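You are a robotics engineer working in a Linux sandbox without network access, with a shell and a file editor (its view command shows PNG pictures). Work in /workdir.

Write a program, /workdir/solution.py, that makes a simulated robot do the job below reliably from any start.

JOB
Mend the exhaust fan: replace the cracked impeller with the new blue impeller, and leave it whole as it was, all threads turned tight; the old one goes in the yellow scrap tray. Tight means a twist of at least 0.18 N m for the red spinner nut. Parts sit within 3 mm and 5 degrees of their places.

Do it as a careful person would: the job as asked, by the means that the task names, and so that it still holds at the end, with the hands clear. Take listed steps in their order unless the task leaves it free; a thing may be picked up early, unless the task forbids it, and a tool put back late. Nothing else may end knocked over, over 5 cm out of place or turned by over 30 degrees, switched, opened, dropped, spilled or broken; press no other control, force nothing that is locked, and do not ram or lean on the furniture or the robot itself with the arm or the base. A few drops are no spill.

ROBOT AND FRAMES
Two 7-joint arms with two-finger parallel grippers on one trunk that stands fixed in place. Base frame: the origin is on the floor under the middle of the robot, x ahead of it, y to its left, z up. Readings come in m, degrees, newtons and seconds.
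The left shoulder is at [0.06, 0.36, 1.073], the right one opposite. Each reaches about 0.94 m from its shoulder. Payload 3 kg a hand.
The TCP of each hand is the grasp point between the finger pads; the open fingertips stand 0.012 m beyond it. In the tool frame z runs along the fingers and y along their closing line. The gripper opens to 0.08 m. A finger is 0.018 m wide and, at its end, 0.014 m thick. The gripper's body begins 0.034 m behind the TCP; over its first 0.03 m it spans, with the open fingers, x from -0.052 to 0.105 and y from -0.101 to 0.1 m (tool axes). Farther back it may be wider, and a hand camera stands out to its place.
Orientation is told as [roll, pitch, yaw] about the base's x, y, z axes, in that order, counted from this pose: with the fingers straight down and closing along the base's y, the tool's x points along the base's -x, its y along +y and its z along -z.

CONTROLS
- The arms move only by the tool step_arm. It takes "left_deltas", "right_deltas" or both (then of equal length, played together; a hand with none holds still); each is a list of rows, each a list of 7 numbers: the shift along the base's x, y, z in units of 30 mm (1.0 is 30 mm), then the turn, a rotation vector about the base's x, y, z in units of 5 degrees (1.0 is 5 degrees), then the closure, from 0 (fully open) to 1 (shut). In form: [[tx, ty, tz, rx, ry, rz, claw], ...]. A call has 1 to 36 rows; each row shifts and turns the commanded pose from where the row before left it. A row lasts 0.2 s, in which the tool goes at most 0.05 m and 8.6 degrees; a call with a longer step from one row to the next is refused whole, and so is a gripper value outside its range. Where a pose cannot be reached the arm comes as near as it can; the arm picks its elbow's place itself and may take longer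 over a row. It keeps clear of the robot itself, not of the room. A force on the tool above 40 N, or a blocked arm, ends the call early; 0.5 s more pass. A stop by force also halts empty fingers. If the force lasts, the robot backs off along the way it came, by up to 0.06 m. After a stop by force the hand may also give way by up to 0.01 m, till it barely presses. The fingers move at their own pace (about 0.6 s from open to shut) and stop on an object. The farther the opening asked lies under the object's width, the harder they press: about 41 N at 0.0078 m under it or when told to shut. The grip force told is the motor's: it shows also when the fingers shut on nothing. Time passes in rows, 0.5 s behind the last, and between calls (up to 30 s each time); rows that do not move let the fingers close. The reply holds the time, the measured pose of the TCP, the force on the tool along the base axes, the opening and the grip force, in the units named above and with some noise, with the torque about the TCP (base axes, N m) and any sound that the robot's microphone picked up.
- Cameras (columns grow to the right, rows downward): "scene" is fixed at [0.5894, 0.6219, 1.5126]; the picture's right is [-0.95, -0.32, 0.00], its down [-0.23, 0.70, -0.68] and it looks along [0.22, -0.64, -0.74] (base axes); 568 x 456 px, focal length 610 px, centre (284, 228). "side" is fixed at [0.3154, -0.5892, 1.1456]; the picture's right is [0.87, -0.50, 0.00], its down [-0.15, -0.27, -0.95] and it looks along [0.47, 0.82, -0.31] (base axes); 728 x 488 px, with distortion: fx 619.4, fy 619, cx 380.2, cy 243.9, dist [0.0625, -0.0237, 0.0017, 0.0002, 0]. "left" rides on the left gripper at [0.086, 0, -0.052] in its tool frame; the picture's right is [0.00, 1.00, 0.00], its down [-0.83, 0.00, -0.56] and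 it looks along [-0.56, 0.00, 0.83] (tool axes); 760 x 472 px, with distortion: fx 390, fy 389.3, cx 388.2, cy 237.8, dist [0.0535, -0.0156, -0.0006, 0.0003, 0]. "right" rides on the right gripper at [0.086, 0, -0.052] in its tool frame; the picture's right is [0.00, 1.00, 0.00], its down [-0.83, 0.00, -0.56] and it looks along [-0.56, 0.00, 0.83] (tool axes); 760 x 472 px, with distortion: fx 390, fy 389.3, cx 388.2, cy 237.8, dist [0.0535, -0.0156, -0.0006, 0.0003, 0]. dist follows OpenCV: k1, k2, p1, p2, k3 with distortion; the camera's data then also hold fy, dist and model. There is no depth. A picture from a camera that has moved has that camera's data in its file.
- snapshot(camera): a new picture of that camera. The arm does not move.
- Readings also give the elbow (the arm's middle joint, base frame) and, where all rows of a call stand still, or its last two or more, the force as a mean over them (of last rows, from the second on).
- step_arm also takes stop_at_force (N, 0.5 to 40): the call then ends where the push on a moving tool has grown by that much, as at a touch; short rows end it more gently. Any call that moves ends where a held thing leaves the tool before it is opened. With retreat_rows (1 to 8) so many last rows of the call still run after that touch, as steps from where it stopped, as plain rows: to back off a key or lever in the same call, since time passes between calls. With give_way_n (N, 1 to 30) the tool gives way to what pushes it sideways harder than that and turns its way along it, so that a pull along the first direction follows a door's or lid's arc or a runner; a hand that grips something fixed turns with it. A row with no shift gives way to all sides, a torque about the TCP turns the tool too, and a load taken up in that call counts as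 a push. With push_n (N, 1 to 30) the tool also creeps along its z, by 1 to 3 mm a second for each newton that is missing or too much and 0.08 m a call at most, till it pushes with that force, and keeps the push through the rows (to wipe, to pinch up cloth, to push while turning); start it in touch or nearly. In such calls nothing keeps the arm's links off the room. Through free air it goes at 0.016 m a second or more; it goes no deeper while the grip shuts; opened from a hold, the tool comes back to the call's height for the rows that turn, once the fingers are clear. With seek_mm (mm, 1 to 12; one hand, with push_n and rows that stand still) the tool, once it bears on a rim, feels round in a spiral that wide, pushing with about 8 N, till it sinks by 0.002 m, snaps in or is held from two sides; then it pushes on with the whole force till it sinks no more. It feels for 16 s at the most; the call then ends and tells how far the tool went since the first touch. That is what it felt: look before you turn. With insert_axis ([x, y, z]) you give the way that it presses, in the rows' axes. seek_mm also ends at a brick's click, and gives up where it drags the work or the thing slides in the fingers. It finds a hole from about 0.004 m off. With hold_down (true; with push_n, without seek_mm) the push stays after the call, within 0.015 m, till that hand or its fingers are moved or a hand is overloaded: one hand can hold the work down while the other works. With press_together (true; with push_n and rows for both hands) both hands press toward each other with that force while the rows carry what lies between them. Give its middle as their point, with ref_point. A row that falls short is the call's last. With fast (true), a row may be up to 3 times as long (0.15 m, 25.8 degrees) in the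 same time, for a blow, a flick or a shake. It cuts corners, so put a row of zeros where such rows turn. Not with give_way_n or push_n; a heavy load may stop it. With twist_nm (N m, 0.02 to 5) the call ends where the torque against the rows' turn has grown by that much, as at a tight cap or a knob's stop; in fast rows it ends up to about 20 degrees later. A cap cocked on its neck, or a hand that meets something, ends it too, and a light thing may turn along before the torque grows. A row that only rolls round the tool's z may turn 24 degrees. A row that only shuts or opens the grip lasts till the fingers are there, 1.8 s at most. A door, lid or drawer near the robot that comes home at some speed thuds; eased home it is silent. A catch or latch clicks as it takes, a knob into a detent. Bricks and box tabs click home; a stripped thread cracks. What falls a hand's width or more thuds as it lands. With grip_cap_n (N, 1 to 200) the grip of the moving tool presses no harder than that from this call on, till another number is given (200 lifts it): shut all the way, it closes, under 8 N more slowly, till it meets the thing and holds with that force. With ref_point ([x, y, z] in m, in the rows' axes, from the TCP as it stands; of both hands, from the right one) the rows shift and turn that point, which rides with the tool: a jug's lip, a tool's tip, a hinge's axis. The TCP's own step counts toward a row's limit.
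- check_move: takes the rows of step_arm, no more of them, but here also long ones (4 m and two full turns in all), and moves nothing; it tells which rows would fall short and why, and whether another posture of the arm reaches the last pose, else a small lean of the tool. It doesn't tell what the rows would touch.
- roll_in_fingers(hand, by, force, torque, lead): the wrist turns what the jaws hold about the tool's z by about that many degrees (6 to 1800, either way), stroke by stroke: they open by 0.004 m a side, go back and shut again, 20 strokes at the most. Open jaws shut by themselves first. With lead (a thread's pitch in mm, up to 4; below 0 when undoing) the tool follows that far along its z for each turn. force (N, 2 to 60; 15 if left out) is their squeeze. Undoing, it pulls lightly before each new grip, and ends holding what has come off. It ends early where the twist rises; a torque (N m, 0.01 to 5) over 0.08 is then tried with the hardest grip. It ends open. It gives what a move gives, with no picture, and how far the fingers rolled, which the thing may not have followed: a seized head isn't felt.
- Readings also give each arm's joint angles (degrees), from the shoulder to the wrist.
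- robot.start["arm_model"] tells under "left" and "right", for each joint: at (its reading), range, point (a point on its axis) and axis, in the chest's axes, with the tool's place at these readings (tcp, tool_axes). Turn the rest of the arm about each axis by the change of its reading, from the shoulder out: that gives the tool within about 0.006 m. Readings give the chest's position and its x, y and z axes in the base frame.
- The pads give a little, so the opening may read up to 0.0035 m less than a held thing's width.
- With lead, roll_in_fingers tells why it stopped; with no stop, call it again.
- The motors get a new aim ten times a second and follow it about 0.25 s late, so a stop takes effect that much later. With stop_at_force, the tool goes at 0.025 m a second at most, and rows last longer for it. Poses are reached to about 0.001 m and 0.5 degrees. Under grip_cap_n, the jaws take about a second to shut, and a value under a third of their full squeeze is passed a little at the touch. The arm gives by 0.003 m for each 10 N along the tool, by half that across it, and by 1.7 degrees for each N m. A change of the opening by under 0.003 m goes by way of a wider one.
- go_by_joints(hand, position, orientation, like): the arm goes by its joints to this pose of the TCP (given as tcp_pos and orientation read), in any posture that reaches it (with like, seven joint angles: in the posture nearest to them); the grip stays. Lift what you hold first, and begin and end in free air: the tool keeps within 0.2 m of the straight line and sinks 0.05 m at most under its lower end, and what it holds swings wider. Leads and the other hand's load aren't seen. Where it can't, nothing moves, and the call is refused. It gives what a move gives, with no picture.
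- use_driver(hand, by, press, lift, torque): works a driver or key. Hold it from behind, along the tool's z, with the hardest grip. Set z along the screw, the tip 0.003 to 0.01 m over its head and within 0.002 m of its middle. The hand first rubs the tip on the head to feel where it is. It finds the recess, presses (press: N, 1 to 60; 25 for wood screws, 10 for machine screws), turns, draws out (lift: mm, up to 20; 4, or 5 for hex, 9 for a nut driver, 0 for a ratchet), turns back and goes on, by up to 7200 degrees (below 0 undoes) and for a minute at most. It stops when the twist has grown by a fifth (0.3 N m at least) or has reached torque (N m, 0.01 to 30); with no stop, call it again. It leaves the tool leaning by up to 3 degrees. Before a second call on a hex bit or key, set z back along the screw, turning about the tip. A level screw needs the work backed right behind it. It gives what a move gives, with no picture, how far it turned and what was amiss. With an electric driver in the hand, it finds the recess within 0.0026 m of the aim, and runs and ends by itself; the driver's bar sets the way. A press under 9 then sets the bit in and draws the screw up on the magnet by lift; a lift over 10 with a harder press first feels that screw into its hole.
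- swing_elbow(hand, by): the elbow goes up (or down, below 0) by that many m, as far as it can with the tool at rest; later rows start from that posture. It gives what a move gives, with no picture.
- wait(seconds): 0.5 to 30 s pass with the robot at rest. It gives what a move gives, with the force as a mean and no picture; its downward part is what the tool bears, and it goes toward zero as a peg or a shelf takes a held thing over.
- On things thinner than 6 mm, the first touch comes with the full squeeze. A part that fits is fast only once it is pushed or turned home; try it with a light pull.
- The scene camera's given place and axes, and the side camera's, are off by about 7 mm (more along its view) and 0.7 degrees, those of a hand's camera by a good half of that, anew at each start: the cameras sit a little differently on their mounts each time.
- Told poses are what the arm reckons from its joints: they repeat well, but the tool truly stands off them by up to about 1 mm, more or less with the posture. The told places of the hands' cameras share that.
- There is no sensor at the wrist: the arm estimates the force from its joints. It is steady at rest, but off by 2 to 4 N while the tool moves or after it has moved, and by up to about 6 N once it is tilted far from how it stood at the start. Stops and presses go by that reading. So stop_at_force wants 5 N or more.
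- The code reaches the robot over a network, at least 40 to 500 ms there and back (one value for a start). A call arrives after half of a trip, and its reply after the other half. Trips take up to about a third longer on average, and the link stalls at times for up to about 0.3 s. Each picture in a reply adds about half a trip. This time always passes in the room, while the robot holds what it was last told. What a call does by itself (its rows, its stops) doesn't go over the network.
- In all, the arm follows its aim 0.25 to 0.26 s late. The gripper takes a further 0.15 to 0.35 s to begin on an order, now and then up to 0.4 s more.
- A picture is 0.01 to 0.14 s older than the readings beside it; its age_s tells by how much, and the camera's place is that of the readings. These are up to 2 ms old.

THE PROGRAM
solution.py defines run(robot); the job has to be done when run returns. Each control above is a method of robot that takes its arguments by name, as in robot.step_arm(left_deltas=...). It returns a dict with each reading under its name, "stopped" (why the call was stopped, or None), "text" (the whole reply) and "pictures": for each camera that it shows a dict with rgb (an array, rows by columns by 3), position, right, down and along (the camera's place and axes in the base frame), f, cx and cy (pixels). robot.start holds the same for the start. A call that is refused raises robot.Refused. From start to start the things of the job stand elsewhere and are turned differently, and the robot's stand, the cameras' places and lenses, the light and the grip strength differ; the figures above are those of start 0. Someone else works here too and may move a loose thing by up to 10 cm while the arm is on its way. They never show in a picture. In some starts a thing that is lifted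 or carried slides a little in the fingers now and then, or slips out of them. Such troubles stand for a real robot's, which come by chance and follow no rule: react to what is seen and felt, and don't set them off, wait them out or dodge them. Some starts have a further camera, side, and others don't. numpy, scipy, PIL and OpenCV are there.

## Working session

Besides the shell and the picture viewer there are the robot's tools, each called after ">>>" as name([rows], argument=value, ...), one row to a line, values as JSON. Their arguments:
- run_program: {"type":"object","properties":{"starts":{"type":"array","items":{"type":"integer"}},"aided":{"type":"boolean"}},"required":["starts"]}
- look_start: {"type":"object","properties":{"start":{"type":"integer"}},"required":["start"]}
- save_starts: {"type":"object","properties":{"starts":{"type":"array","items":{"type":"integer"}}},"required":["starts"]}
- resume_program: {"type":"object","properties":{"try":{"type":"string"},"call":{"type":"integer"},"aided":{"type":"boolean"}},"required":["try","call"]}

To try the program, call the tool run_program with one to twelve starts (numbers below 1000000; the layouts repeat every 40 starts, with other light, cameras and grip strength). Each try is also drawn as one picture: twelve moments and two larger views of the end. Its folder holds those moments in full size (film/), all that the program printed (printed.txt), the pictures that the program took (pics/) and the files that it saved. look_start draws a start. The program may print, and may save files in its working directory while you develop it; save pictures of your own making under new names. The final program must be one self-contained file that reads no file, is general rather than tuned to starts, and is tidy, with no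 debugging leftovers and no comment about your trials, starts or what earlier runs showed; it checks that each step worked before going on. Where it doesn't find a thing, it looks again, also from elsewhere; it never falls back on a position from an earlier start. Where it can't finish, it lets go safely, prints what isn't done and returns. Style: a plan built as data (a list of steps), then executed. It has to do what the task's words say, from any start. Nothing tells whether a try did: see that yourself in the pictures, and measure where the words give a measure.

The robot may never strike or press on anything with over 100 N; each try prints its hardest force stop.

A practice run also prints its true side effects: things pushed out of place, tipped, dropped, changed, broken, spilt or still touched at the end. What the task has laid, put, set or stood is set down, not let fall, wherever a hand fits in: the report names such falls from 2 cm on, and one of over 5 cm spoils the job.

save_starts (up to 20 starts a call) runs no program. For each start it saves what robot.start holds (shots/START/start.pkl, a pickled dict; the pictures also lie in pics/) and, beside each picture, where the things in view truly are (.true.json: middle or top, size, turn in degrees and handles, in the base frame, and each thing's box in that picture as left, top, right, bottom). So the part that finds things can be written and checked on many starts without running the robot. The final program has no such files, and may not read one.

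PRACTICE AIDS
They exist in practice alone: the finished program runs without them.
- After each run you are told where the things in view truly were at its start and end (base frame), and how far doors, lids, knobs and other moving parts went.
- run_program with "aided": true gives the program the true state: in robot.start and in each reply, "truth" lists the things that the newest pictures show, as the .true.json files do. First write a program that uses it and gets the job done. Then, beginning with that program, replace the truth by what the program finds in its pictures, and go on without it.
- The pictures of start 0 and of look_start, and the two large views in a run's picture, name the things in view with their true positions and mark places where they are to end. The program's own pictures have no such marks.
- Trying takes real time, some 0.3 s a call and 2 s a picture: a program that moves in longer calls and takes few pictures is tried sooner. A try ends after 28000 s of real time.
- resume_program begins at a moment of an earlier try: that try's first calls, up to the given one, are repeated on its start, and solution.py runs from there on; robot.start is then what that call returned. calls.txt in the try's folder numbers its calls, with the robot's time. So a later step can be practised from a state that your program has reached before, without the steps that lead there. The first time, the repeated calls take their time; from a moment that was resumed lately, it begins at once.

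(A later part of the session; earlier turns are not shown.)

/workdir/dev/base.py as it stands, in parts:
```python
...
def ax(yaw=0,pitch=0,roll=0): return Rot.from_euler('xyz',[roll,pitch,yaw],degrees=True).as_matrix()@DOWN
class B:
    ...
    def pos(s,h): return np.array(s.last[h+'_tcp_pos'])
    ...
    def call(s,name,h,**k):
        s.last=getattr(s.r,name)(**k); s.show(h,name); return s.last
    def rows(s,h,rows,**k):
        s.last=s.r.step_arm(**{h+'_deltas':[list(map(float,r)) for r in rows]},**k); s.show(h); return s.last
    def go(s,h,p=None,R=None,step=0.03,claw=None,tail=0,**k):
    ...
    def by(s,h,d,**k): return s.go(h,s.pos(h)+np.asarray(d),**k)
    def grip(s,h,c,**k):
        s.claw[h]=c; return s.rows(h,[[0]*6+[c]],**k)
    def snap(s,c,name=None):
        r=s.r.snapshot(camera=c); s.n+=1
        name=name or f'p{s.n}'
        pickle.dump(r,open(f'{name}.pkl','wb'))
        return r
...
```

```bash
cd /workdir; cat $(ls -d runs/*|tail -1)/printed.txt | cut -c1-270; tail -1 $(ls -d runs/*|tail -1)/calls.txt
```

```text
 right t 329.2 [0.6869, 0.0095, 0.8603] [-0.1, 0.0, 0.3] F [1.6, -0.7, -1.5] T [0.06, 0.25, -0.02] gap 0.031 44.3 stop  []
 right t 331.5 [0.6851, 0.0095, 0.8405] [0.0, 0.1, -0.2] F [0.8, 1.1, 0.1] T [-0.15, 0.0, -0.05] gap 0.031 43.5 stop  []
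 right t 339.3 [0.6853, 0.0096, 0.8063] [0.4, -0.2, -0.1] F [0.5, 1.9, 0.8] T [-0.19, -0.08, 0.04] gap 0.031 43.9 stop stopped in row 3 (right hand): it sank and bears again, or i ['the right tool went since the first touch: [-0.0001, -0.0008, 0.0]']
 right t 340.8 [0.6852, 0.0096, 0.8062] [0.4, -0.2, -0.1] F [-1.0, 1.8, 0.6] T [-0.21, -0.17, 0.06] gap 0.0438 0.1 stop  []
 right t 342.4 [0.6848, 0.0091, 0.8659] [0.4, -0.2, -0.1] F [-0.1, 1.8, 0.6] T [-0.18, 0.07, -0.07] gap 0.0438 0.1 stop  []
 right t 344.6 [0.6854, -0.1643, 0.8613] [0.1, -0.2, 0.1] F [-0.7, 2.4, -0.7] T [-0.35, 0.09, -0.13] gap 0.0438 0.0 stop  []
 right t 346.7 [0.6838, -0.1655, 0.7578] [0.0, 0.0, 0.0] F [0.2, 0.4, -1.2] T [-0.09, 0.1, -0.03] gap 0.0438 0.1 stop  []
 right t 348.9 [0.6835, -0.1656, 0.7574] [0.0, 0.0, 0.0] F [0.1, 0.9, -1.7] T [-0.18, 0.06, -0.03] gap 0.025 43.7 stop  []
      [([0.684, -0.165, 0.754], -37.0, 0, [0.744, 0.763])]
 right t 351.1 [0.6835, -0.1654, 0.8469] [-0.1, 0.1, 0.0] F [-0.3, 1.7, 0.1] T [-0.28, 0.04, -0.13] gap 0.025 44.1 stop  []
 right t 353.2 [0.6873, 0.0098, 0.8401] [-0.1, 0.0, 0.0] F [-0.2, 0.0, -0.1] T [-0.09, -0.04, -0.03] gap 0.025 43.3 stop  []
      [([0.688, 0.01, 0.836], -37.0, 0, [0.827, 0.846])]
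 right t 356.2 [0.6879, 0.0102, 0.8282] [0.0, 0.0, 0.0] F [0.8, 0.7, 0.7] T [0.0, 0.13, 0.03] gap 0.025 44.3 stop stopped in row 7 (right hand): the force on the tool changed []
      [([0.689, 0.01, 0.825], -37.0, 0, [0.815, 0.834])]
 right t 363.3 [0.6849, 0.0098, 0.825] [0.0, -0.1, 0.0] F [0.3, -0.1, -0.4] T [-0.14, 0.1, 0.0] gap 0.025 44.3 stop stopped in row 3 (right hand): it sank and bears again, or i ['the right tool went since the first touch: [-0.003, -0.0004, -0.003]']
      [([0.685, 0.01, 0.821], -37.0, 0, [0.812, 0.831])]
 right t 365.8 [0.6849, 0.0099, 0.8248] [0.0, -0.1, -40.3] F [-2.0, -2.1, 5.5] T [-0.04, 0.21, -0.02] gap 0.025 44.2 stop  []
      [([0.685, 0.01, 0.821], -77.0, 0, [0.812, 0.831])]
 right t 368.2 [0.685, 0.0099, 0.8247] [0.1, -0.1, -80.2] F [-4.1, 0.1, 6.5] T [-0.31, -0.01, -0.01] gap 0.025 44.5 stop  []
      [([0.685, 0.01, 0.821], -117.0, 0, [0.812, 0.831])]
 right t 370.8 [0.685, 0.0099, 0.8247] [0.0, -0.1, -80.2] F [-1.2, 2.6, 1.3] T [-0.3, -0.07, 0.04] gap 0.04 0.1 stop  []
      [([0.685, 0.01, 0.821], -117.0, 0, [0.812, 0.831])]
107 371.3 s snapshot
```

```bash
cd /workdir; cat >> dev/base.py <<'E'
def tn(b,key='nut',cam='right'):
    r=b.snap(cam); print('     ',[(t['centre'],t['yaw'],t['tilt'],t['foot_top_z']) for t in r['truth'] if key in t['name']])
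E
cat > dev/e2.py <<'E'
def run(robot):
    b=B(robot); b.claw['left']=1; b.claw['right']=0.5
    for i in range(14):
        b.rows('right',[[0,0,0,0,0,0,0.55]]+[[0,0,0,0,0,4,0.55]]*8+[[0,0,-0.00044/0.03,0,0,0,0.55],[0]*6+[1]])
        b.rows('right',[[0,0,0,0,0,-4,1]]*8,twist_nm=0.15)
        if i>9 or b.last['stopped']: tn(b)
        if b.last['stopped']: break
    b.rows('right',[[0]*6+[1]]*5)
E
cat dev/base.py dev/e2.py > solution.py
```

```text
(no output)
```

>>> resume_program(try="runs/009_start3", call=107, aided=true)

```text
start 3: the program ran to its end; ended at 438 s after 20 calls; force stops 0; side effects: xf cracked is still touched; xf spinner is still touched; xf grille is still touched; picture: runs/010_start3/film.png
truly, at the start (base frame, m): new blue impeller middle [0.739, 0.179, 0.756], turned -9.0 degrees; red spinner nut middle [0.685, 0.01, 0.815], turned -90.0 degrees; white grille middle [0.685, 0.01, 0.822], turned -90.0 degrees; cracked impeller middle [0.685, 0.008, 0.79], turned -90.0 degrees; scrap top [0.695, -0.165, 0.744], turned -90.0 degrees; kitchen scale tare button middle [0.724, 0.415, 0.899], slid to -0.0 (shut 0.0, open 0.002); white outlet module middle [0.64, -0.33, 0.754], turned -90.0 degrees; yellow scrap tray middle [0.695, -0.165, 0.752], turned -90.0 degrees; kitchen scale middle [0.81, 0.47, 0.889], turned -90.0 degrees; white switch module middle [0.64, -0.399, 0.756], turned -90.0 degrees; speed knob middle [0.75, -0.305, 0.749], turned -90.0 degrees; black fuse module middle [0.64, -0.456, 0.758], turned -90.0 degrees
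truly, at the end (base frame, m): new blue impeller middle [0.739, 0.179, 0.756], turned -9.0 degrees; red spinner nut middle [0.685, 0.01, 0.817], turned -63.0 degrees; white grille middle [0.684, 0.261, 0.976], turned -90.0 degrees; cracked impeller middle [0.683, 0.009, 0.79], turned -160.0 degrees; scrap top [0.696, -0.165, 0.744], turned -90.0 degrees; kitchen scale tare button middle [0.724, 0.415, 0.899], slid to -0.0 (shut 0.0, open 0.002); yellow scrap tray middle [0.696, -0.165, 0.752], turned -90.0 degrees; kitchen scale middle [0.81, 0.47, 0.889], turned -90.0 degrees; speed knob middle [0.75, -0.305, 0.749], turned -90.0 degrees; white outlet module middle [0.64, -0.33, 0.754], turned -90.0 degrees; exhaust fan leaflet middle [1.046, 0.014, 0.873], turned -80.0 degrees; green mug middle [1.032, 0.424, 0.945], turned -160.0 degrees; white switch module middle [0.64, -0.399, 0.756], turned -90.0 degrees
truly, parts that move: kitchen scale tare button slides from 0 (shut) to 2 (open) mm: -0 at the start, -0 to -0 on the way, -0 at the end
 right t 375.6 [0.685, 0.0098, 0.8216] [0.0, -0.3, 79.7] F [-2.2, -0.9, -0.8] T [0.0, -0.04, 0.02] gap 0.025 44.5 stop  []
 right t 378.1 [0.685, 0.0101, 0.8212] [0.0, 0.0, -80.3] F [-0.6, 0.9, -0.1] T [-0.12, 0.07, -0.14] gap 0.025 44.1 stop  []
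 right t 382.4 [0.685, 0.0104, 0.8212] [-0.3, 0.0, 80.1] F [-1.4, 0.3, -0.7] T [-0.05, -0.14, -0.07] gap 0.0253 43.9 stop  []
 right t 384.9 [0.6853, 0.0094, 0.8209] [-0.4, -0.2, -80.5] F [-3.3, -1.9, 0.6] T [-0.13, -0.08, -0.09] gap 0.0253 44.2 stop  []
 right t 389.2 [0.685, 0.0104, 0.8214] [0.1, 0.0, 80.0] F [-0.8, 0.3, -1.2] T [-0.11, 0.09, -0.13] gap 0.0253 43.9 stop  []
 right t 391.8 [0.6853, 0.0094, 0.821] [0.0, 0.0, -80.2] F [-2.0, -1.5, 0.3] T [-0.16, 0.22, -0.05] gap 0.0253 44.4 stop  []
 right t 396.1 [0.6851, 0.0099, 0.8202] [-0.3, -0.2, 80.0] F [-1.3, 1.0, 1.4] T [-0.18, 0.17, 0.03] gap 0.025 43.4 stop  []
 right t 399.4 [0.6851, 0.0098, 0.8198] [0.1, -0.2, -80.2] F [0.8, 1.2, 0.3] T [-0.08, 0.1, -0.13] gap 0.025 43.7 stop  []
 right t 403.9 [0.685, 0.0101, 0.8211] [-0.1, -0.2, 79.7] F [-3.4, -1.0, 0.0] T [0.01, 0.02, -0.06] gap 0.025 44.1 stop  []
 right t 406.4 [0.685, 0.0095, 0.8209] [-0.2, -0.2, -80.6] F [-4.1, -2.1, 1.2] T [-0.11, -0.05, -0.21] gap 0.025 44.5 stop  []
 right t 411.0 [0.685, 0.0105, 0.8208] [-0.1, -0.3, 80.1] F [-2.3, 0.0, 0.1] T [-0.03, 0.01, -0.06] gap 0.025 44.3 stop  []
 right t 413.6 [0.6851, 0.0094, 0.8205] [-0.2, -0.2, -80.4] F [-2.8, -3.1, 2.3] T [0.0, 0.23, -0.02] gap 0.025 44.0 stop  []
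 right t 418.1 [0.685, 0.0097, 0.8205] [0.0, 0.0, 80.0] F [-2.4, 1.3, -0.8] T [-0.05, 0.08, -0.09] gap 0.025 44.1 stop  []
 right t 421.4 [0.6849, 0.0099, 0.8201] [-0.1, 0.0, -80.0] F [-0.4, 1.1, -1.0] T [-0.17, 0.01, -0.09] gap 0.025 43.9 stop  []
 right t 425.7 [0.685, 0.0099, 0.819] [0.1, 0.0, 80.2] F [-2.1, 2.3, 0.3] T [-0.13, 0.02, -0.1] gap 0.025 44.1 stop  []
 right t 428.3 [0.685, 0.01, 0.8186] [0.1, -0.1, -80.3] F [-1.0, 1.2, -0.5] T [-0.22, 0.02, -0.05] gap 0.025 44.0 stop  []
 right t 432.8 [0.685, 0.0098, 0.8184] [0.3, -0.1, 80.0] F [0.0, 1.7, 1.4] T [-0.18, 0.15, -0.06] gap 0.025 43.7 stop  []
 right t 435.1 [0.6851, 0.0097, 0.8183] [0.0, -0.1, -23.7] F [-0.3, 0.6, 0.3] T [-0.07, -0.02, -0.07] gap 0.025 44.3 stop stopped in row 6 (right hand): the torque grew by the amount []
      [([0.685, 0.01, 0.817], -63.0, 0, [0.808, 0.827])]
 right t 437.7 [0.6851, 0.0097, 0.8183] [0.0, -0.1, -23.7] F [-0.6, 0.3, 1.3] T [-0.16, 0.04, -0.06] gap 0.025 43.4 stop  []
```

```bash
cd /workdir; cat $(ls -d runs/*|tail -1)/printed.txt | cut -c1-270 | head -12; tail -1 $(ls -d runs/*|tail -1)/calls.txt
```

```text
 right t 375.6 [0.685, 0.0098, 0.8216] [0.0, -0.3, 79.7] F [-2.2, -0.9, -0.8] T [0.0, -0.04, 0.02] gap 0.025 44.5 stop  []
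 right t 378.1 [0.685, 0.0101, 0.8212] [0.0, 0.0, -80.3] F [-0.6, 0.9, -0.1] T [-0.12, 0.07, -0.14] gap 0.025 44.1 stop  []
 right t 382.4 [0.685, 0.0104, 0.8212] [-0.3, 0.0, 80.1] F [-1.4, 0.3, -0.7] T [-0.05, -0.14, -0.07] gap 0.0253 43.9 stop  []
 right t 384.9 [0.6853, 0.0094, 0.8209] [-0.4, -0.2, -80.5] F [-3.3, -1.9, 0.6] T [-0.13, -0.08, -0.09] gap 0.0253 44.2 stop  []
 right t 389.2 [0.685, 0.0104, 0.8214] [0.1, 0.0, 80.0] F [-0.8, 0.3, -1.2] T [-0.11, 0.09, -0.13] gap 0.0253 43.9 stop  []
 right t 391.8 [0.6853, 0.0094, 0.821] [0.0, 0.0, -80.2] F [-2.0, -1.5, 0.3] T [-0.16, 0.22, -0.05] gap 0.0253 44.4 stop  []
 right t 396.1 [0.6851, 0.0099, 0.8202] [-0.3, -0.2, 80.0] F [-1.3, 1.0, 1.4] T [-0.18, 0.17, 0.03] gap 0.025 43.4 stop  []
 right t 399.4 [0.6851, 0.0098, 0.8198] [0.1, -0.2, -80.2] F [0.8, 1.2, 0.3] T [-0.08, 0.1, -0.13] gap 0.025 43.7 stop  []
 right t 403.9 [0.685, 0.0101, 0.8211] [-0.1, -0.2, 79.7] F [-3.4, -1.0, 0.0] T [0.01, 0.02, -0.06] gap 0.025 44.1 stop  []
 right t 406.4 [0.685, 0.0095, 0.8209] [-0.2, -0.2, -80.6] F [-4.1, -2.1, 1.2] T [-0.11, -0.05, -0.21] gap 0.025 44.5 stop  []
 right t 411.0 [0.685, 0.0105, 0.8208] [-0.1, -0.3, 80.1] F [-2.3, 0.0, 0.1] T [-0.03, 0.01, -0.06] gap 0.025 44.3 stop  []
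 right t 413.6 [0.6851, 0.0094, 0.8205] [-0.2, -0.2, -80.4] F [-2.8, -3.1, 2.3] T [0.0, 0.23, -0.02] gap 0.025 44.0 stop  []
127 437.7 s step_arm
```

```bash
cd /workdir; cat > dev/e2.py <<'E'
def run(robot):
    b=B(robot); b.claw['left']=1; b.claw['right']=0.55
    b.grip('right',0.55)
    b.go('right',[0.685,0.0098,0.8205],ax(80))
    for i in range(8):
        b.grip('right',1)
        b.rows('right',[[0,0,0,0,0,-2,1]]*16,twist_nm=0.25)
        tn(b)
        if b.last['stopped']: break
        b.rows('right',[[0,0,0,0,0,0,0.55]]+[[0,0,0,0,0,4,0.55]]*8)
    b.rows('right',[[0]*6+[1]]*5)
    b.grip('right',0.55); b.go('right',[0.685,0.0098,0.8205],ax(60)); b.grip('right',1); tn(b)
    for i in range(24):
        b.rows('right',[[0,0,0,0,0,-0.6,1]]+[[0]*6+[1]]*4)
        if i%2: tn(b)
E
cat dev/base.py dev/e2.py > solution.py
```

```text
(no output)
```

>>> resume_program(try="runs/010_start3", call=127, aided=true)

```text
start 3: the program ran to its end; ended at 550 s after 62 calls; force stops 0; side effects: xf spinner is still touched; xf grille is still touched; picture: runs/011_start3/film.png
truly, at the start (base frame, m): new blue impeller middle [0.739, 0.179, 0.756], turned -9.0 degrees; red spinner nut middle [0.685, 0.01, 0.815], turned -90.0 degrees; white grille middle [0.685, 0.01, 0.822], turned -90.0 degrees; cracked impeller middle [0.685, 0.008, 0.79], turned -90.0 degrees; scrap top [0.695, -0.165, 0.744], turned -90.0 degrees; kitchen scale tare button middle [0.724, 0.415, 0.899], slid to -0.0 (shut 0.0, open 0.002); white outlet module middle [0.64, -0.33, 0.754], turned -90.0 degrees; yellow scrap tray middle [0.695, -0.165, 0.752], turned -90.0 degrees; kitchen scale middle [0.81, 0.47, 0.889], turned -90.0 degrees; white switch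 module middle [0.64, -0.399, 0.756], turned -90.0 degrees; speed knob middle [0.75, -0.305, 0.749], turned -90.0 degrees; black fuse module middle [0.64, -0.456, 0.758], turned -90.0 degrees
truly, at the end (base frame, m): new blue impeller middle [0.739, 0.179, 0.756], turned -9.0 degrees; red spinner nut middle [0.685, 0.01, 0.815], turned -58.0 degrees; white grille middle [0.684, 0.261, 0.976], turned -90.0 degrees; cracked impeller middle [0.683, 0.01, 0.79], turned -160.0 degrees; scrap top [0.696, -0.165, 0.744], turned -90.0 degrees; kitchen scale tare button middle [0.724, 0.415, 0.899], slid to -0.0 (shut 0.0, open 0.002); yellow scrap tray middle [0.696, -0.165, 0.752], turned -90.0 degrees; kitchen scale middle [0.81, 0.47, 0.889], turned -90.0 degrees; speed knob middle [0.75, -0.305, 0.749], turned -90.0 degrees; white outlet module middle [0.64, -0.33, 0.754], turned -90.0 degrees; exhaust fan leaflet middle [1.046, 0.014, 0.873], turned -80.0 degrees; green mug middle [1.032, 0.424, 0.945], turned -160.0 degrees; white switch module middle [0.64, -0.399, 0.756], turned -90.0 degrees
truly, parts that move: kitchen scale tare button slides from 0 (shut) to 2 (open) mm: -0 at the start, -0 to -0 on the way, -0 at the end
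21, -0.1] gap 0.025 44.2 stop  []
      [([0.685, 0.01, 0.815], -55.0, 0, [0.806, 0.825])]
 right t 515.5 [0.685, 0.01, 0.8204] [0.0, -0.2, 33.3] F [-0.6, 3.3, -0.7] T [0.07, 0.09, 0.05] gap 0.025 43.9 stop  []
 right t 517.4 [0.6848, 0.0098, 0.8204] [0.1, -0.2, 30.2] F [-0.9, 1.8, -0.7] T [-0.09, 0.11, 0.0] gap 0.025 43.8 stop  []
      [([0.685, 0.01, 0.815], -56.0, 0, [0.806, 0.825])]
 right t 520.1 [0.6851, 0.01, 0.8204] [0.1, -0.2, 27.0] F [1.7, 0.2, -0.4] T [0.13, 0.32, -0.1] gap 0.025 43.9 stop  []
 right t 522.1 [0.6851, 0.01, 0.8204] [0.1, -0.2, 24.3] F [1.3, -0.3, 0.1] T [-0.04, 0.1, 0.08] gap 0.025 44.1 stop  []
      [([0.685, 0.01, 0.815], -56.0, 0, [0.806, 0.825])]
 right t 524.7 [0.6851, 0.01, 0.8204] [0.1, -0.2, 21.1] F [0.8, 0.9, 0.9] T [-0.12, 0.04, 0.19] gap 0.0246 43.8 stop  []
 right t 526.6 [0.6851, 0.0099, 0.8204] [0.0, -0.3, 18.2] F [-2.0, -0.3, 0.9] T [-0.2, -0.1, -0.01] gap 0.0246 44.8 stop  []
      [([0.685, 0.01, 0.815], -56.0, 0, [0.806, 0.825])]
 right t 529.2 [0.6852, 0.01, 0.8204] [0.0, -0.3, 15.3] F [0.6, 0.0, 0.8] T [0.06, 0.07, 0.21] gap 0.025 43.8 stop  []
 right t 531.1 [0.6852, 0.0099, 0.8204] [0.0, -0.3, 12.4] F [-1.7, -1.3, 0.1] T [0.24, -0.03, 0.01] gap 0.025 44.0 stop  []
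      [([0.685, 0.01, 0.815], -57.0, 0, [0.806, 0.825])]
 right t 533.7 [0.6852, 0.0099, 0.8203] [0.0, -0.3, 9.3] F [0.8, 1.0, 0.0] T [-0.16, -0.06, 0.24] gap 0.025 44.4 stop  []
 right t 535.7 [0.6852, 0.0099, 0.8203] [0.1, -0.3, 6.5] F [2.6, 1.0, 0.4] T [-0.04, 0.19, 0.22] gap 0.025 44.1 stop  []
      [([0.685, 0.01, 0.815], -57.0, 0, [0.806, 0.825])]
 right t 538.3 [0.6852, 0.0099, 0.8203] [0.0, -0.3, 3.3] F [-0.1, 0.7, 0.2] T [0.04, -0.05, -0.01] gap 0.025 44.2 stop  []
 right t 540.2 [0.6852, 0.0099, 0.8203] [0.0, -0.1, 0.3] F [0.5, 1.3, 0.0] T [-0.07, 0.14, 0.09] gap 0.025 44.2 stop  []
      [([0.685, 0.01, 0.815], -57.0, 0, [0.806, 0.825])]
 right t 542.7 [0.6852, 0.0099, 0.8203] [0.0, -0.1, -2.8] F [-1.4, -0.7, 2.1] T [-0.17, 0.09, 0.08] gap 0.025 44.0 stop  []
 right t 544.8 [0.6852, 0.0099, 0.8203] [0.0, -0.1, -6.0] F [1.3, 1.8, 1.4] T [-0.31, 0.13, 0.23] gap 0.025 44.1 stop  []
      [([0.685, 0.01, 0.815], -57.0, 0, [0.806, 0.825])]
 right t 547.3 [0.6852, 0.0098, 0.8203] [0.0, -0.1, -8.8] F [1.1, 0.9, 0.5] T [-0.43, 0.22, 0.15] gap 0.025 44.0 stop  []
 right t 549.3 [0.6852, 0.0098, 0.8203] [0.0, -0.1, -11.8] F [-1.3, -0.6, 1.4] T [0.21, 0.02, -0.01] gap 0.0246 44.1 stop  []
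      [([0.685, 0.01, 0.815], -58.0, 0, [0.806, 0.825])]
```

```bash
cd /workdir; cat $(ls -d runs/*|tail -1)/printed.txt | cut -c8-200 | head -42; tail -1 $(ls -d runs/*|tail -1)/calls.txt
```

```text
t 439.3 [0.6848, 0.01, 0.818] [0.0, -0.1, -23.4] F [-0.5, 1.1, 0.8] T [-0.2, -0.05, 0.06] gap 0.0362 0.1 stop  []
t 442.9 [0.6849, 0.0099, 0.8206] [0.2, 0.0, 80.0] F [0.4, 0.3, -0.9] T [-0.03, 0.17, -0.06] gap 0.0362 0.0 stop  []
t 444.4 [0.6848, 0.0096, 0.8209] [0.3, 0.0, 79.9] F [0.1, -0.2, 0.2] T [-0.02, 0.27, -0.09] gap 0.025 44.3 stop  []
t 448.5 [0.6848, 0.0101, 0.8205] [0.2, 0.2, -80.1] F [0.6, 0.8, -1.0] T [0.07, -0.07, 0.01] gap 0.025 44.2 stop  []
([0.685, 0.01, 0.817], 138.0, 0, [0.807, 0.826])]
t 452.3 [0.6845, 0.0099, 0.8208] [-0.2, -0.1, 80.2] F [0.0, 1.8, -1.1] T [-0.2, 0.2, -0.02] gap 0.0358 0.0 stop  []
t 453.8 [0.6848, 0.0099, 0.8209] [-0.2, 0.0, 79.8] F [0.4, 1.8, 0.0] T [-0.18, 0.01, -0.12] gap 0.025 44.5 stop  []
t 457.9 [0.6848, 0.0098, 0.8205] [-0.1, 0.1, -80.1] F [1.7, 1.3, -0.3] T [-0.08, 0.23, -0.02] gap 0.025 43.5 stop  []
([0.685, 0.01, 0.816], -22.0, 0, [0.807, 0.826])]
t 461.6 [0.6856, 0.0103, 0.8209] [-0.1, 0.2, 80.3] F [0.7, 0.4, 0.5] T [-0.12, 0.22, -0.17] gap 0.0358 0.0 stop  []
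t 463.1 [0.6849, 0.01, 0.8209] [0.0, 0.2, 79.9] F [-1.8, 0.3, 0.6] T [-0.12, 0.22, -0.06] gap 0.025 44.2 stop  []
t 467.2 [0.685, 0.0095, 0.8205] [0.1, 0.2, -80.0] F [-0.5, 0.1, 1.7] T [-0.04, 0.26, -0.05] gap 0.025 44.5 stop  []
([0.685, 0.01, 0.816], 178.0, 0, [0.807, 0.826])]
t 470.9 [0.6854, 0.0096, 0.8202] [-0.1, 0.3, 80.2] F [-1.2, 1.1, -2.0] T [-0.16, -0.04, -0.09] gap 0.0358 0.0 stop  []
t 472.6 [0.6852, 0.0103, 0.8204] [-0.1, 0.2, 79.8] F [-1.1, -0.3, -1.0] T [-0.09, -0.08, -0.09] gap 0.025 44.2 stop  []
t 477.5 [0.6851, 0.0096, 0.8199] [-0.1, 0.0, -80.0] F [0.8, -1.7, -0.5] T [-0.04, 0.2, -0.07] gap 0.025 44.2 stop  []
([0.685, 0.01, 0.816], 18.0, 0, [0.806, 0.825])]
t 481.8 [0.6856, 0.0093, 0.8214] [0.0, 0.0, 79.8] F [-0.8, 1.2, 0.0] T [-0.16, 0.02, -0.08] gap 0.0358 0.1 stop  []
t 484.1 [0.6851, 0.0095, 0.8215] [-0.1, 0.0, 80.0] F [-0.9, -0.2, 2.0] T [-0.15, 0.04, -0.07] gap 0.025 44.3 stop  []
t 486.6 [0.6847, 0.0098, 0.8213] [-0.1, 0.1, 15.0] F [-0.2, 0.1, 0.9] T [-0.09, 0.09, -0.21] gap 0.025 43.9 stop stopped in row 8 (right hand): the torque grew by the amount []
([0.685, 0.01, 0.815], -51.0, 0, [0.806, 0.825])]
t 489.1 [0.6847, 0.0098, 0.8213] [-0.1, 0.1, 15.3] F [0.5, 1.8, 1.0] T [-0.01, -0.06, -0.09] gap 0.025 44.2 stop  []
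t 490.6 [0.6847, 0.0098, 0.8213] [-0.1, 0.1, 15.3] F [-0.6, 0.2, 0.0] T [-0.02, -0.01, -0.03] gap 0.0358 0.1 stop  []
t 492.9 [0.6861, 0.0097, 0.8208] [0.1, -0.1, 60.1] F [1.0, 0.2, 0.8] T [-0.14, 0.22, -0.05] gap 0.0358 0.0 stop  []
t 494.6 [0.6851, 0.0101, 0.8205] [0.2, 0.0, 60.1] F [-2.0, 2.1, -0.5] T [-0.21, 0.3, -0.23] gap 0.025 43.4 stop  []
([0.685, 0.01, 0.815], -51.0, 0, [0.806, 0.825])]
t 497.2 [0.685, 0.0101, 0.8205] [0.3, 0.0, 57.3] F [1.1, 1.4, -0.4] T [-0.11, 0.25, 0.13] gap 0.025 43.9 stop  []
t 499.1 [0.6851, 0.0102, 0.8205] [0.0, -0.2, 54.2] F [0.9, 2.1, 0.5] T [-0.14, -0.01, -0.01] gap 0.0246 43.7 stop  []
([0.685, 0.01, 0.815], -52.0, 0, [0.806, 0.825])]
t 501.7 [0.6852, 0.0102, 0.8205] [0.0, -0.1, 51.2] F [-1.4, -0.1, 0.7] T [-0.04, 0.1, -0.04] gap 0.0246 44.1 stop  []
t 503.8 [0.6852, 0.0102, 0.8205] [0.0, -0.1, 48.3] F [-0.3, 0.3, 0.7] T [0.01, 0.01, 0.09] gap 0.025 43.8 stop  []
([0.685, 0.01, 0.815], -54.0, 0, [0.806, 0.825])]
t 506.3 [0.6852, 0.0102, 0.8205] [0.0, -0.1, 45.2] F [-1.2, 0.1, 0.5] T [-0.14, 0.1, 0.17] gap 0.025 44.0 stop  []
t 508.2 [0.6853, 0.0102, 0.8205] [0.0, -0.1, 42.2] F [-0.5, 0.3, -0.8] T [-0.05, 0.09, -0.04] gap 0.025 44.4 stop  []
([0.685, 0.01, 0.815], -55.0, 0, [0.806, 0.825])]
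t 510.9 [0.6854, 0.0103, 0.8204] [0.0, -0.1, 39.3] F [0.9, 0.6, -0.1] T [-0.1, -0.23, -0.05] gap 0.025 44.1 stop  []
t 512.9 [0.6854, 0.0103, 0.8204] [0.0, -0.2, 36.3] F [2.2, 1.5, -1.1] T [-0.19, 0.21, -0.1] gap 0.025 44.2 stop  []
([0.685, 0.01, 0.815], -55.0, 0, [0.806, 0.825])]
t 515.5 [0.685, 0.01, 0.8204] [0.0, -0.2, 33.3] F [-0.6, 3.3, -0.7] T [0.07, 0.09, 0.05] gap 0.025 43.9 stop  []
t 517.4 [0.6848, 0.0098, 0.8204] [0.1, -0.2, 30.2] F [-0.9, 1.8, -0.7] T [-0.09, 0.11, 0.0] gap 0.025 43.8 stop  []
([0.685, 0.01, 0.815], -56.0, 0, [0.806, 0.825])]
t 520.1 [0.6851, 0.01, 0.8204] [0.1, -0.2, 27.0] F [1.7, 0.2, -0.4] T [0.13, 0.32, -0.1] gap 0.025 43.9 stop  []
189 549.8 s snapshot
```

```bash
cd /workdir; cat > dev/e2.py <<'E'
def run(robot):
    b=B(robot); b.claw['left']=1; b.claw['right']=1
    for tq in (0.25,0.3,0.35,0.4,0.5,0.6,0.8):
        b.grip('right',0.55); b.go('right',[0.685,0.0098,0.8203],ax(40)); b.grip('right',1)
        print('twist',tq)
        b.rows('right',[[0,0,0,0,0,-1,1]]*12,twist_nm=tq); tn(b)
    for tq in (0.25,0.4,0.6):
        b.grip('right',0.55); b.go('right',[0.685,0.0098,0.8203],ax(40))
        b.call('roll_in_fingers','right',hand='right',by=60,lead=1.0,force=40,torque=tq); tn(b)
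E
cat dev/base.py dev/e2.py > solution.py
```

```text
(no output)
```

>>> resume_program(try="runs/011_start3", call=150, aided=true)

```text
start 3: the program ran to its end; ended at 604 s after 47 calls; force stops 0; side effects: xf grille is still touched; picture: runs/012_start3/film.png
truly, at the start (base frame, m): new blue impeller middle [0.739, 0.179, 0.756], turned -9.0 degrees; red spinner nut middle [0.685, 0.01, 0.815], turned -90.0 degrees; white grille middle [0.685, 0.01, 0.822], turned -90.0 degrees; cracked impeller middle [0.685, 0.008, 0.79], turned -90.0 degrees; scrap top [0.695, -0.165, 0.744], turned -90.0 degrees; kitchen scale tare button middle [0.724, 0.415, 0.899], slid to -0.0 (shut 0.0, open 0.002); white outlet module middle [0.64, -0.33, 0.754], turned -90.0 degrees; yellow scrap tray middle [0.695, -0.165, 0.752], turned -90.0 degrees; kitchen scale middle [0.81, 0.47, 0.889], turned -90.0 degrees; white switch module middle [0.64, -0.399, 0.756], turned -90.0 degrees; speed knob middle [0.75, -0.305, 0.749], turned -90.0 degrees; black fuse module middle [0.64, -0.456, 0.758], turned -90.0 degrees
truly, at the end (base frame, m): new blue impeller middle [0.739, 0.179, 0.756], turned -9.0 degrees; red spinner nut middle [0.685, 0.01, 0.815], turned -61.0 degrees; white grille middle [0.684, 0.261, 0.976], turned -90.0 degrees; cracked impeller middle [0.683, 0.01, 0.79], turned -160.0 degrees; scrap top [0.696, -0.165, 0.744], turned -90.0 degrees; kitchen scale tare button middle [0.724, 0.415, 0.899], slid to -0.0 (shut 0.0, open 0.002); yellow scrap tray middle [0.696, -0.165, 0.752], turned -90.0 degrees; kitchen scale middle [0.81, 0.47, 0.889], turned -90.0 degrees; speed knob middle [0.75, -0.305, 0.749], turned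 -90.0 degrees; white outlet module middle [0.64, -0.33, 0.754], turned -90.0 degrees; exhaust fan leaflet middle [1.046, 0.014, 0.873], turned -80.0 degrees; green mug middle [1.032, 0.424, 0.945], turned -160.0 degrees; white switch module middle [0.64, -0.399, 0.756], turned -90.0 degrees
truly, parts that move: kitchen scale tare button slides from 0 (shut) to 2 (open) mm: -0 at the start, -0 to -0 on the way, -0 at the end
, -0.2, 39.9] F [0.1, 0.4, 0.0] T [-0.06, -0.08, -0.07] gap 0.0358 0.0 stop  []
 right t 539.5 [0.6846, 0.0097, 0.8206] [0.2, -0.3, 39.7] F [2.3, 1.0, 1.2] T [-0.17, -0.03, -0.21] gap 0.025 43.9 stop  []
twist 0.6
 right t 543.6 [0.6847, 0.0101, 0.8206] [0.0, -0.2, -19.8] F [0.0, 0.3, 1.9] T [-0.29, 0.33, 0.17] gap 0.025 44.1 stop  []
      [([0.685, 0.01, 0.815], -58.0, 0, [0.806, 0.825])]
 right t 545.8 [0.6847, 0.0101, 0.8206] [0.0, -0.2, -20.0] F [0.4, 1.8, 0.5] T [-0.2, 0.14, -0.07] gap 0.0358 0.0 stop  []
 right t 548.4 [0.6844, 0.0094, 0.82] [0.0, 0.4, 40.0] F [-0.2, 0.6, -0.2] T [0.0, 0.05, 0.04] gap 0.0358 0.1 stop  []
 right t 549.9 [0.6847, 0.0097, 0.8205] [0.0, 0.3, 39.8] F [0.4, 1.4, -0.6] T [-0.19, -0.13, 0.04] gap 0.025 44.3 stop  []
twist 0.8
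 right t 553.7 [0.6849, 0.01, 0.8205] [0.0, 0.2, -19.6] F [-1.0, 2.1, -0.4] T [-0.29, 0.03, 0.25] gap 0.025 43.5 stop  []
      [([0.685, 0.01, 0.815], -59.0, 0, [0.806, 0.825])]
 right t 555.9 [0.6846, 0.0099, 0.8205] [0.1, 0.2, -20.2] F [0.3, 1.2, 0.7] T [-0.18, 0.1, -0.07] gap 0.0358 0.1 stop  []
 right t 558.5 [0.6853, 0.0096, 0.8211] [-0.1, 0.1, 40.0] F [0.1, -0.2, -0.2] T [-0.01, 0.1, -0.01] gap 0.0358 0.0 stop  []
roll_in_fingers right t 570.8 [0.6855, 0.0103, 0.8203] [0.0, 0.1, 39.9] F [-0.1, 0.8, -0.1] T [-0.09, 0.0, -0.08] gap 0.039 0.0 stop the twist at the wrist rose to the torque asked for ['fingers rolled: 0.0', 'strokes: 2', 'stopped: the twist at the wrist rose to the torque asked for']
      [([0.685, 0.01, 0.815], -59.0, 0, [0.806, 0.825])]
 right t 573.0 [0.6855, 0.0103, 0.8203] [0.0, 0.1, 39.9] F [-0.7, 1.2, 0.2] T [-0.13, -0.06, -0.06] gap 0.0358 0.1 stop  []
 right t 574.1 [0.6853, 0.0096, 0.8206] [0.0, 0.0, 39.9] F [-1.1, 0.8, 0.5] T [-0.09, -0.01, -0.08] gap 0.0358 0.1 stop  []
roll_in_fingers right t 591.2 [0.6852, 0.0099, 0.8202] [0.0, -0.1, -22.3] F [-1.2, 0.6, -0.1] T [-0.1, 0.03, -0.06] gap 0.039 0.1 stop  ['fingers rolled: 60.0', 'strokes: 3']
      [([0.685, 0.01, 0.815], -60.0, 0, [0.806, 0.825])]
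 right t 593.5 [0.6852, 0.0099, 0.8202] [0.0, -0.1, -22.3] F [-1.1, 0.4, -0.2] T [-0.06, 0.04, -0.06] gap 0.0358 0.1 stop  []
 right t 596.0 [0.6849, 0.0094, 0.8202] [0.0, 0.2, 39.9] F [-0.9, 0.1, -1.2] T [-0.05, -0.08, -0.11] gap 0.0358 0.0 stop  []
roll_in_fingers right t 603.3 [0.6857, 0.0097, 0.8199] [0.0, 0.2, -20.0] F [-0.5, -0.8, 0.4] T [0.01, 0.08, -0.03] gap 0.039 0.0 stop  ['fingers rolled: 60.0', 'strokes: 1']
      [([0.685, 0.01, 0.815], -61.0, 0, [0.806, 0.825])]
```

```bash
cd /workdir; cat $(ls -d runs/*|tail -1)/printed.txt | grep -v 'gap 0.03.*stop  \[\]' | cut -c1-300 | head -32; tail -1 $(ls -d runs/*|tail -1)/calls.txt
```

```text
 right t 495.1 [0.685, 0.0101, 0.8207] [-0.2, 0.1, 40.0] F [-1.3, 0.3, 0.5] T [-0.23, 0.04, -0.03] gap 0.025 43.9 stop  []
twist 0.25
 right t 496.4 [0.685, 0.0101, 0.8207] [0.0, 0.1, 36.3] F [1.0, 0.8, 0.4] T [-0.15, -0.05, -0.09] gap 0.025 44.4 stop stopped in row 3 (right hand): the torque grew by the amount []
      [([0.685, 0.01, 0.815], -48.0, 0, [0.806, 0.825])]
 right t 501.8 [0.6854, 0.01, 0.8207] [0.1, 0.1, 40.2] F [-1.6, 1.6, 1.4] T [-0.19, 0.28, -0.02] gap 0.025 43.5 stop  []
twist 0.3
 right t 503.6 [0.6854, 0.0099, 0.8207] [0.1, 0.0, 28.8] F [1.8, 1.7, 0.4] T [0.11, 0.21, -0.17] gap 0.025 43.7 stop stopped in row 3 (right hand): the torque grew by the amount []
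      [([0.685, 0.01, 0.815], -50.0, 0, [0.806, 0.825])]
 right t 508.4 [0.6845, 0.0097, 0.8204] [0.0, 0.1, 39.7] F [2.2, 0.5, -1.1] T [-0.11, 0.24, -0.28] gap 0.025 43.9 stop  []
twist 0.35
 right t 511.6 [0.6848, 0.0099, 0.8204] [0.0, 0.0, 9.8] F [1.8, 2.0, -1.8] T [0.06, 0.12, -0.16] gap 0.025 43.8 stop stopped in row 7 (right hand): the torque grew by the amount []
      [([0.685, 0.01, 0.815], -55.0, 0, [0.806, 0.825])]
 right t 517.0 [0.6851, 0.0099, 0.8208] [-0.2, 0.0, 40.2] F [0.8, 1.0, -0.1] T [-0.24, -0.12, -0.05] gap 0.025 44.5 stop  []
twist 0.4
 right t 522.3 [0.6856, 0.0098, 0.8207] [0.0, 0.1, -19.3] F [2.1, 1.7, 0.1] T [-0.07, 0.18, 0.27] gap 0.025 44.5 stop  []
      [([0.685, 0.01, 0.815], -57.0, 0, [0.806, 0.825])]
 right t 528.5 [0.6847, 0.0097, 0.8202] [-0.2, 0.0, 40.1] F [1.7, -1.4, 0.8] T [-0.14, 0.07, -0.1] gap 0.025 44.1 stop  []
twist 0.5
 right t 532.9 [0.6847, 0.0101, 0.8202] [0.0, 0.0, -19.4] F [-0.7, -0.7, 1.5] T [-0.03, 0.2, 0.2] gap 0.025 43.5 stop  []
      [([0.685, 0.01, 0.815], -58.0, 0, [0.806, 0.825])]
 right t 539.5 [0.6846, 0.0097, 0.8206] [0.2, -0.3, 39.7] F [2.3, 1.0, 1.2] T [-0.17, -0.03, -0.21] gap 0.025 43.9 stop  []
twist 0.6
 right t 543.6 [0.6847, 0.0101, 0.8206] [0.0, -0.2, -19.8] F [0.0, 0.3, 1.9] T [-0.29, 0.33, 0.17] gap 0.025 44.1 stop  []
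      [([0.685, 0.01, 0.815], -58.0, 0, [0.806, 0.825])]
 right t 549.9 [0.6847, 0.0097, 0.8205] [0.0, 0.3, 39.8] F [0.4, 1.4, -0.6] T [-0.19, -0.13, 0.04] gap 0.025 44.3 stop  []
twist 0.8
 right t 553.7 [0.6849, 0.01, 0.8205] [0.0, 0.2, -19.6] F [-1.0, 2.1, -0.4] T [-0.29, 0.03, 0.25] gap 0.025 43.5 stop  []
      [([0.685, 0.01, 0.815], -59.0, 0, [0.806, 0.825])]
roll_in_fingers right t 570.8 [0.6855, 0.0103, 0.8203] [0.0, 0.1, 39.9] F [-0.1, 0.8, -0.1] T [-0.09, 0.0, -0.08] gap 0.039 0.0 stop the twist at the wrist rose to the torque asked for ['fingers rolled: 0.0', 'strokes: 2', 'stopped: the twist at the wrist rose to the torque asked for']
      [([0.685, 0.01, 0.815], -59.0, 0, [0.806, 0.825])]
roll_in_fingers right t 591.2 [0.6852, 0.0099, 0.8202] [0.0, -0.1, -22.3] F [-1.2, 0.6, -0.1] T [-0.1, 0.03, -0.06] gap 0.039 0.1 stop  ['fingers rolled: 60.0', 'strokes: 3']
      [([0.685, 0.01, 0.815], -60.0, 0, [0.806, 0.825])]
197 603.7 s snapshot
```

```bash
cd /workdir; cat > dev/e2.py <<'E'
def run(robot):
    b=B(robot); b.claw['left']=1; b.claw['right']=0.5
    b.by('right',[0,0,0.1]); b.go('right',[0.6,-0.25,1.0],ax(0))
    f=np.array([0.6858,0.0097,0])
    b.go('left',f+[0,0,0.90],ax(0))
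    for dx,dy,yaw in [(0,0,0),(0.0015,0,0),(0,0.003,0),(0,0,2)]:
        print('offset',dx,dy,yaw)
        b.go('left',f+[dx,dy,0.865],ax(yaw))
        b.go('left',f+[dx,dy,0.84],ax(yaw),step=0.003,stop_at_force=6); tn(b,'grille','left')
        b.rows('left',[[0]*6+[1]]*3,push_n=20,seek_mm=4); tn(b,'grille','left')
        p=b.pos('left'); p[2]=0.865; b.go('left',p,step=0.002)
E
cat dev/base.py dev/e2.py > solution.py
```

```text
(no output)
```

>>> resume_program(try="runs/012_start3", call=197, aided=true)

```text
start 3: the program ran to its end; ended at 686 s after 27 calls; force stops 0; side effects: xf grille is still touched; picture: runs/013_start3/film.png
truly, at the start (base frame, m): new blue impeller middle [0.739, 0.179, 0.756], turned -9.0 degrees; red spinner nut middle [0.685, 0.01, 0.815], turned -90.0 degrees; white grille middle [0.685, 0.01, 0.822], turned -90.0 degrees; cracked impeller middle [0.685, 0.008, 0.79], turned -90.0 degrees; scrap top [0.695, -0.165, 0.744], turned -90.0 degrees; kitchen scale tare button middle [0.724, 0.415, 0.899], slid to -0.0 (shut 0.0, open 0.002); white outlet module middle [0.64, -0.33, 0.754], turned -90.0 degrees; yellow scrap tray middle [0.695, -0.165, 0.752], turned -90.0 degrees; kitchen scale middle [0.81, 0.47, 0.889], turned -90.0 degrees; white switch module middle [0.64, -0.399, 0.756], turned -90.0 degrees; speed knob middle [0.75, -0.305, 0.749], turned -90.0 degrees; black fuse module middle [0.64, -0.456, 0.758], turned -90.0 degrees
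truly, at the end (base frame, m): new blue impeller middle [0.739, 0.179, 0.756], turned -9.0 degrees; red spinner nut middle [0.685, 0.01, 0.815], turned -61.0 degrees; white grille middle [0.685, 0.01, 0.842], turned -90.0 degrees; cracked impeller middle [0.683, 0.01, 0.79], turned -160.0 degrees; scrap top [0.696, -0.165, 0.744], turned -90.0 degrees; yellow scrap tray middle [0.696, -0.165, 0.752], turned -90.0 degrees; white outlet module middle [0.64, -0.33, 0.754], turned -90.0 degrees; white switch module middle [0.64, -0.399, 0.756], turned -90.0 degrees; speed knob middle [0.75, -0.305, 0.749], turned -90.0 degrees; black fuse module middle [0.64, -0.456, 0.758], turned -90.0 degrees; exhaust fan leaflet middle [1.046, 0.014, 0.873], turned -80.0 degrees; white switch module middle [0.64, -0.513, 0.756], turned -90.0 degrees; kitchen scale tare button middle [0.724, 0.415, 0.899], slid to -0.0 (shut 0.0, open 0.002); grey regulator module middle [0.64, -0.582, 0.759], turned -90.0 degrees; cover frame middle [0.905, -0.44, 0.745], turned -90.0 degrees
truly, parts that move: kitchen scale tare button slides from 0 (shut) to 2 (open) mm: -0 at the start, -0 to -0 on the way, -0 at the end
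t 638.5 [0.6871, 0.01, 0.8651] [0.1, -0.1, -0.3] F [-0.8, -0.1, -2.6] T [0.16, -0.24, -0.13] gap 0.0413 41.4 stop  []
 left t 641.0 [0.6881, 0.0101, 0.8523] [0.0, 0.4, 0.2] F [0.5, 1.0, -2.7] T [-0.21, -0.13, -0.06] gap 0.0413 41.3 stop stopped in row 8 (left hand): the force on the tool changed  []
      [([0.688, 0.01, 0.83], -90.0, 0, [0.807, 0.852])]
 left t 645.0 [0.6852, 0.0097, 0.8451] [0.0, -1.0, -0.2] F [-1.4, 0.2, 1.4] T [0.11, 0.17, 0.09] gap 0.0413 41.3 stop stopped in row 3 (left hand): it sank and bears again, or is ['the left tool went since the first touch: [-0.0029, 0.0003, -0.0041]', 'heard: snap']
      [([0.685, 0.01, 0.822], -90.0, 0, [0.8, 0.844])]
 left t 648.6 [0.6855, 0.0097, 0.8644] [0.0, -1.0, -0.2] F [0.2, 1.4, -2.5] T [-0.21, -0.03, -0.02] gap 0.0413 41.6 stop  ['heard: pop']
offset 0 0.003 0
 left t 649.8 [0.6856, 0.0119, 0.8656] [-0.1, 0.1, -0.3] F [0.0, -0.2, -2.9] T [-0.09, -0.01, -0.01] gap 0.0413 41.3 stop  []
 left t 652.5 [0.6864, 0.0134, 0.8502] [-0.5, -0.6, 0.3] F [-1.6, -1.3, -0.1] T [-0.15, -0.22, -0.08] gap 0.0413 41.5 stop stopped in row 9 (left hand): the force on the tool changed  []
      [([0.686, 0.013, 0.827], -90.0, 1, [0.804, 0.85])]
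 left t 667.2 [0.6851, 0.0095, 0.8448] [0.1, 0.1, 0.3] F [-1.4, -0.4, -0.4] T [0.12, -0.18, -0.01] gap 0.0413 41.6 stop stopped in row 3 (left hand): it sank and bears again, or is ['the left tool went since the first touch: [-0.0012, -0.0038, -0.0052]', 'heard: snap']
      [([0.685, 0.01, 0.822], -90.0, 0, [0.8, 0.844])]
 left t 670.9 [0.6854, 0.0098, 0.8643] [0.1, 0.1, 0.3] F [-0.1, 0.2, -2.4] T [0.01, -0.18, -0.23] gap 0.0413 41.6 stop  ['heard: pop']
offset 0 0 2
 left t 672.0 [0.686, 0.0098, 0.8651] [0.1, 0.1, 1.7] F [-0.4, 1.2, -3.6] T [-0.15, -0.15, -0.36] gap 0.0413 42.1 stop  []
 left t 674.4 [0.6862, 0.0093, 0.8511] [0.0, 0.0, 2.2] F [-0.3, -0.2, 0.4] T [0.08, -0.08, -0.09] gap 0.0413 41.4 stop stopped in row 7 (left hand): the force on the tool changed  []
      [([0.686, 0.01, 0.828], -88.0, 0, [0.806, 0.85])]
 left t 682.7 [0.6851, 0.0097, 0.8453] [0.1, 0.2, -0.1] F [-1.7, 0.9, -0.7] T [-0.25, -0.22, -0.35] gap 0.0413 41.8 stop stopped in row 3 (left hand): it sank and bears again, or is ['the left tool went since the first touch: [-0.0014, 0.0004, -0.0059]', 'heard: snap']
      [([0.685, 0.01, 0.822], -90.0, 0, [0.8, 0.844])]
 left t 686.3 [0.6853, 0.0099, 0.8651] [0.1, 0.1, -0.1] F [-0.6, 0.6, -3.0] T [-0.07, -0.13, -0.15] gap 0.0413 41.5 stop  ['heard: pop']
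```

```bash
cd /workdir; cat $(ls -d runs/*|tail -1)/printed.txt | cut -c1-330 | tail -n +4 | head -18
```

```text
offset 0 0 0
 left t 613.4 [0.6856, 0.009, 0.8649] [0.1, -0.1, -0.1] F [-1.6, 1.0, -2.9] T [0.02, -0.28, -0.08] gap 0.0413 41.9 stop  []
 left t 616.2 [0.6859, 0.0097, 0.8456] [-0.2, 0.2, -0.1] F [-1.9, 0.2, -1.6] T [-0.08, -0.56, -0.12] gap 0.0413 42.0 stop stopped in row 9 (left hand): the force on the tool changed  ['heard: snap']
      [([0.685, 0.01, 0.822], -90.0, 0, [0.8, 0.844])]
 left t 633.8 [0.6857, 0.0096, 0.8457] [0.1, 2.9, -0.8] F [-0.6, 0.1, 0.8] T [0.08, 0.04, -0.18] gap 0.0413 41.6 stop stopped in row 3 (left hand): it sank and bears again, or is ['the left tool went since the first touch: [-0.0001, 0.0, 0.0]']
      [([0.685, 0.01, 0.822], -90.0, 0, [0.8, 0.844])]
 left t 637.4 [0.6856, 0.0096, 0.8643] [0.1, 2.9, -0.8] F [-0.3, -1.4, -0.2] T [0.15, -0.12, -0.09] gap 0.0413 41.2 stop  ['heard: pop']
offset 0.0015 0 0
 left t 638.5 [0.6871, 0.01, 0.8651] [0.1, -0.1, -0.3] F [-0.8, -0.1, -2.6] T [0.16, -0.24, -0.13] gap 0.0413 41.4 stop  []
 left t 641.0 [0.6881, 0.0101, 0.8523] [0.0, 0.4, 0.2] F [0.5, 1.0, -2.7] T [-0.21, -0.13, -0.06] gap 0.0413 41.3 stop stopped in row 8 (left hand): the force on the tool changed  []
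      [([0.688, 0.01, 0.83], -90.0, 0, [0.807, 0.852])]
 left t 645.0 [0.6852, 0.0097, 0.8451] [0.0, -1.0, -0.2] F [-1.4, 0.2, 1.4] T [0.11, 0.17, 0.09] gap 0.0413 41.3 stop stopped in row 3 (left hand): it sank and bears again, or is ['the left tool went since the first touch: [-0.0029, 0.0003, -0.0041]', 'heard: snap']
      [([0.685, 0.01, 0.822], -90.0, 0, [0.8, 0.844])]
 left t 648.6 [0.6855, 0.0097, 0.8644] [0.0, -1.0, -0.2] F [0.2, 1.4, -2.5] T [-0.21, -0.03, -0.02] gap 0.0413 41.6 stop  ['heard: pop']
offset 0 0.003 0
 left t 649.8 [0.6856, 0.0119, 0.8656] [-0.1, 0.1, -0.3] F [0.0, -0.2, -2.9] T [-0.09, -0.01, -0.01] gap 0.0413 41.3 stop  []
 left t 652.5 [0.6864, 0.0134, 0.8502] [-0.5, -0.6, 0.3] F [-1.6, -1.3, -0.1] T [-0.15, -0.22, -0.08] gap 0.0413 41.5 stop stopped in row 9 (left hand): the force on the tool changed  []
      [([0.686, 0.013, 0.827], -90.0, 1, [0.804, 0.85])]
```

```bash
cd /workdir; cat > dev/e3.py <<'E'
import json
def run(robot):
    b=B(robot); b.show=lambda *a:None
    T=b.T(robot.start); f=np.array(T['white grille']['centre']); f[2]=0
    allT=dict(T)
    def look(h,p,yaw,name):
        b.go(h,p,ax(yaw),step=0.04,tail=2)
        if b.last['stopped'] or np.linalg.norm(b.pos(h)-p)>0.004: print('!!',h,name,b.last['stopped'],b.pos(h),p)
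        r=b.snap(h,name); allT.update(b.T(r))
    home={'left':np.array([0.45,0.36,1.08]),'right':np.array([0.45,-0.36,1.08])}
    b.go('right',home['right'],ax(0),step=0.04)
    look('left',f+[-0.10,0.12,1.02],0,'Ls')
    for h,sg in(('left',1),('right',-1)):
        d=f[:2]-[0.06,0.36*sg]; a0=np.degrees(np.arctan2(d[1],d[0]))
        for i,da in enumerate((50*sg,0,-50*sg)):
            a=np.radians(a0+da)
            look(h,f+[-0.08*np.cos(a),-0.08*np.sin(a),0.97],a0+da,f'{h[0].upper()}{i}')
        if h=='right': look(h,f+[-0.10,-0.15,1.0],0,'Rs')
        b.go(h,home[h],ax(0),step=0.04)
    json.dump(allT,open('T.json','w'))
E
cat dev/base.py dev/e3.py > solution.py
```

```text
(no output)
```

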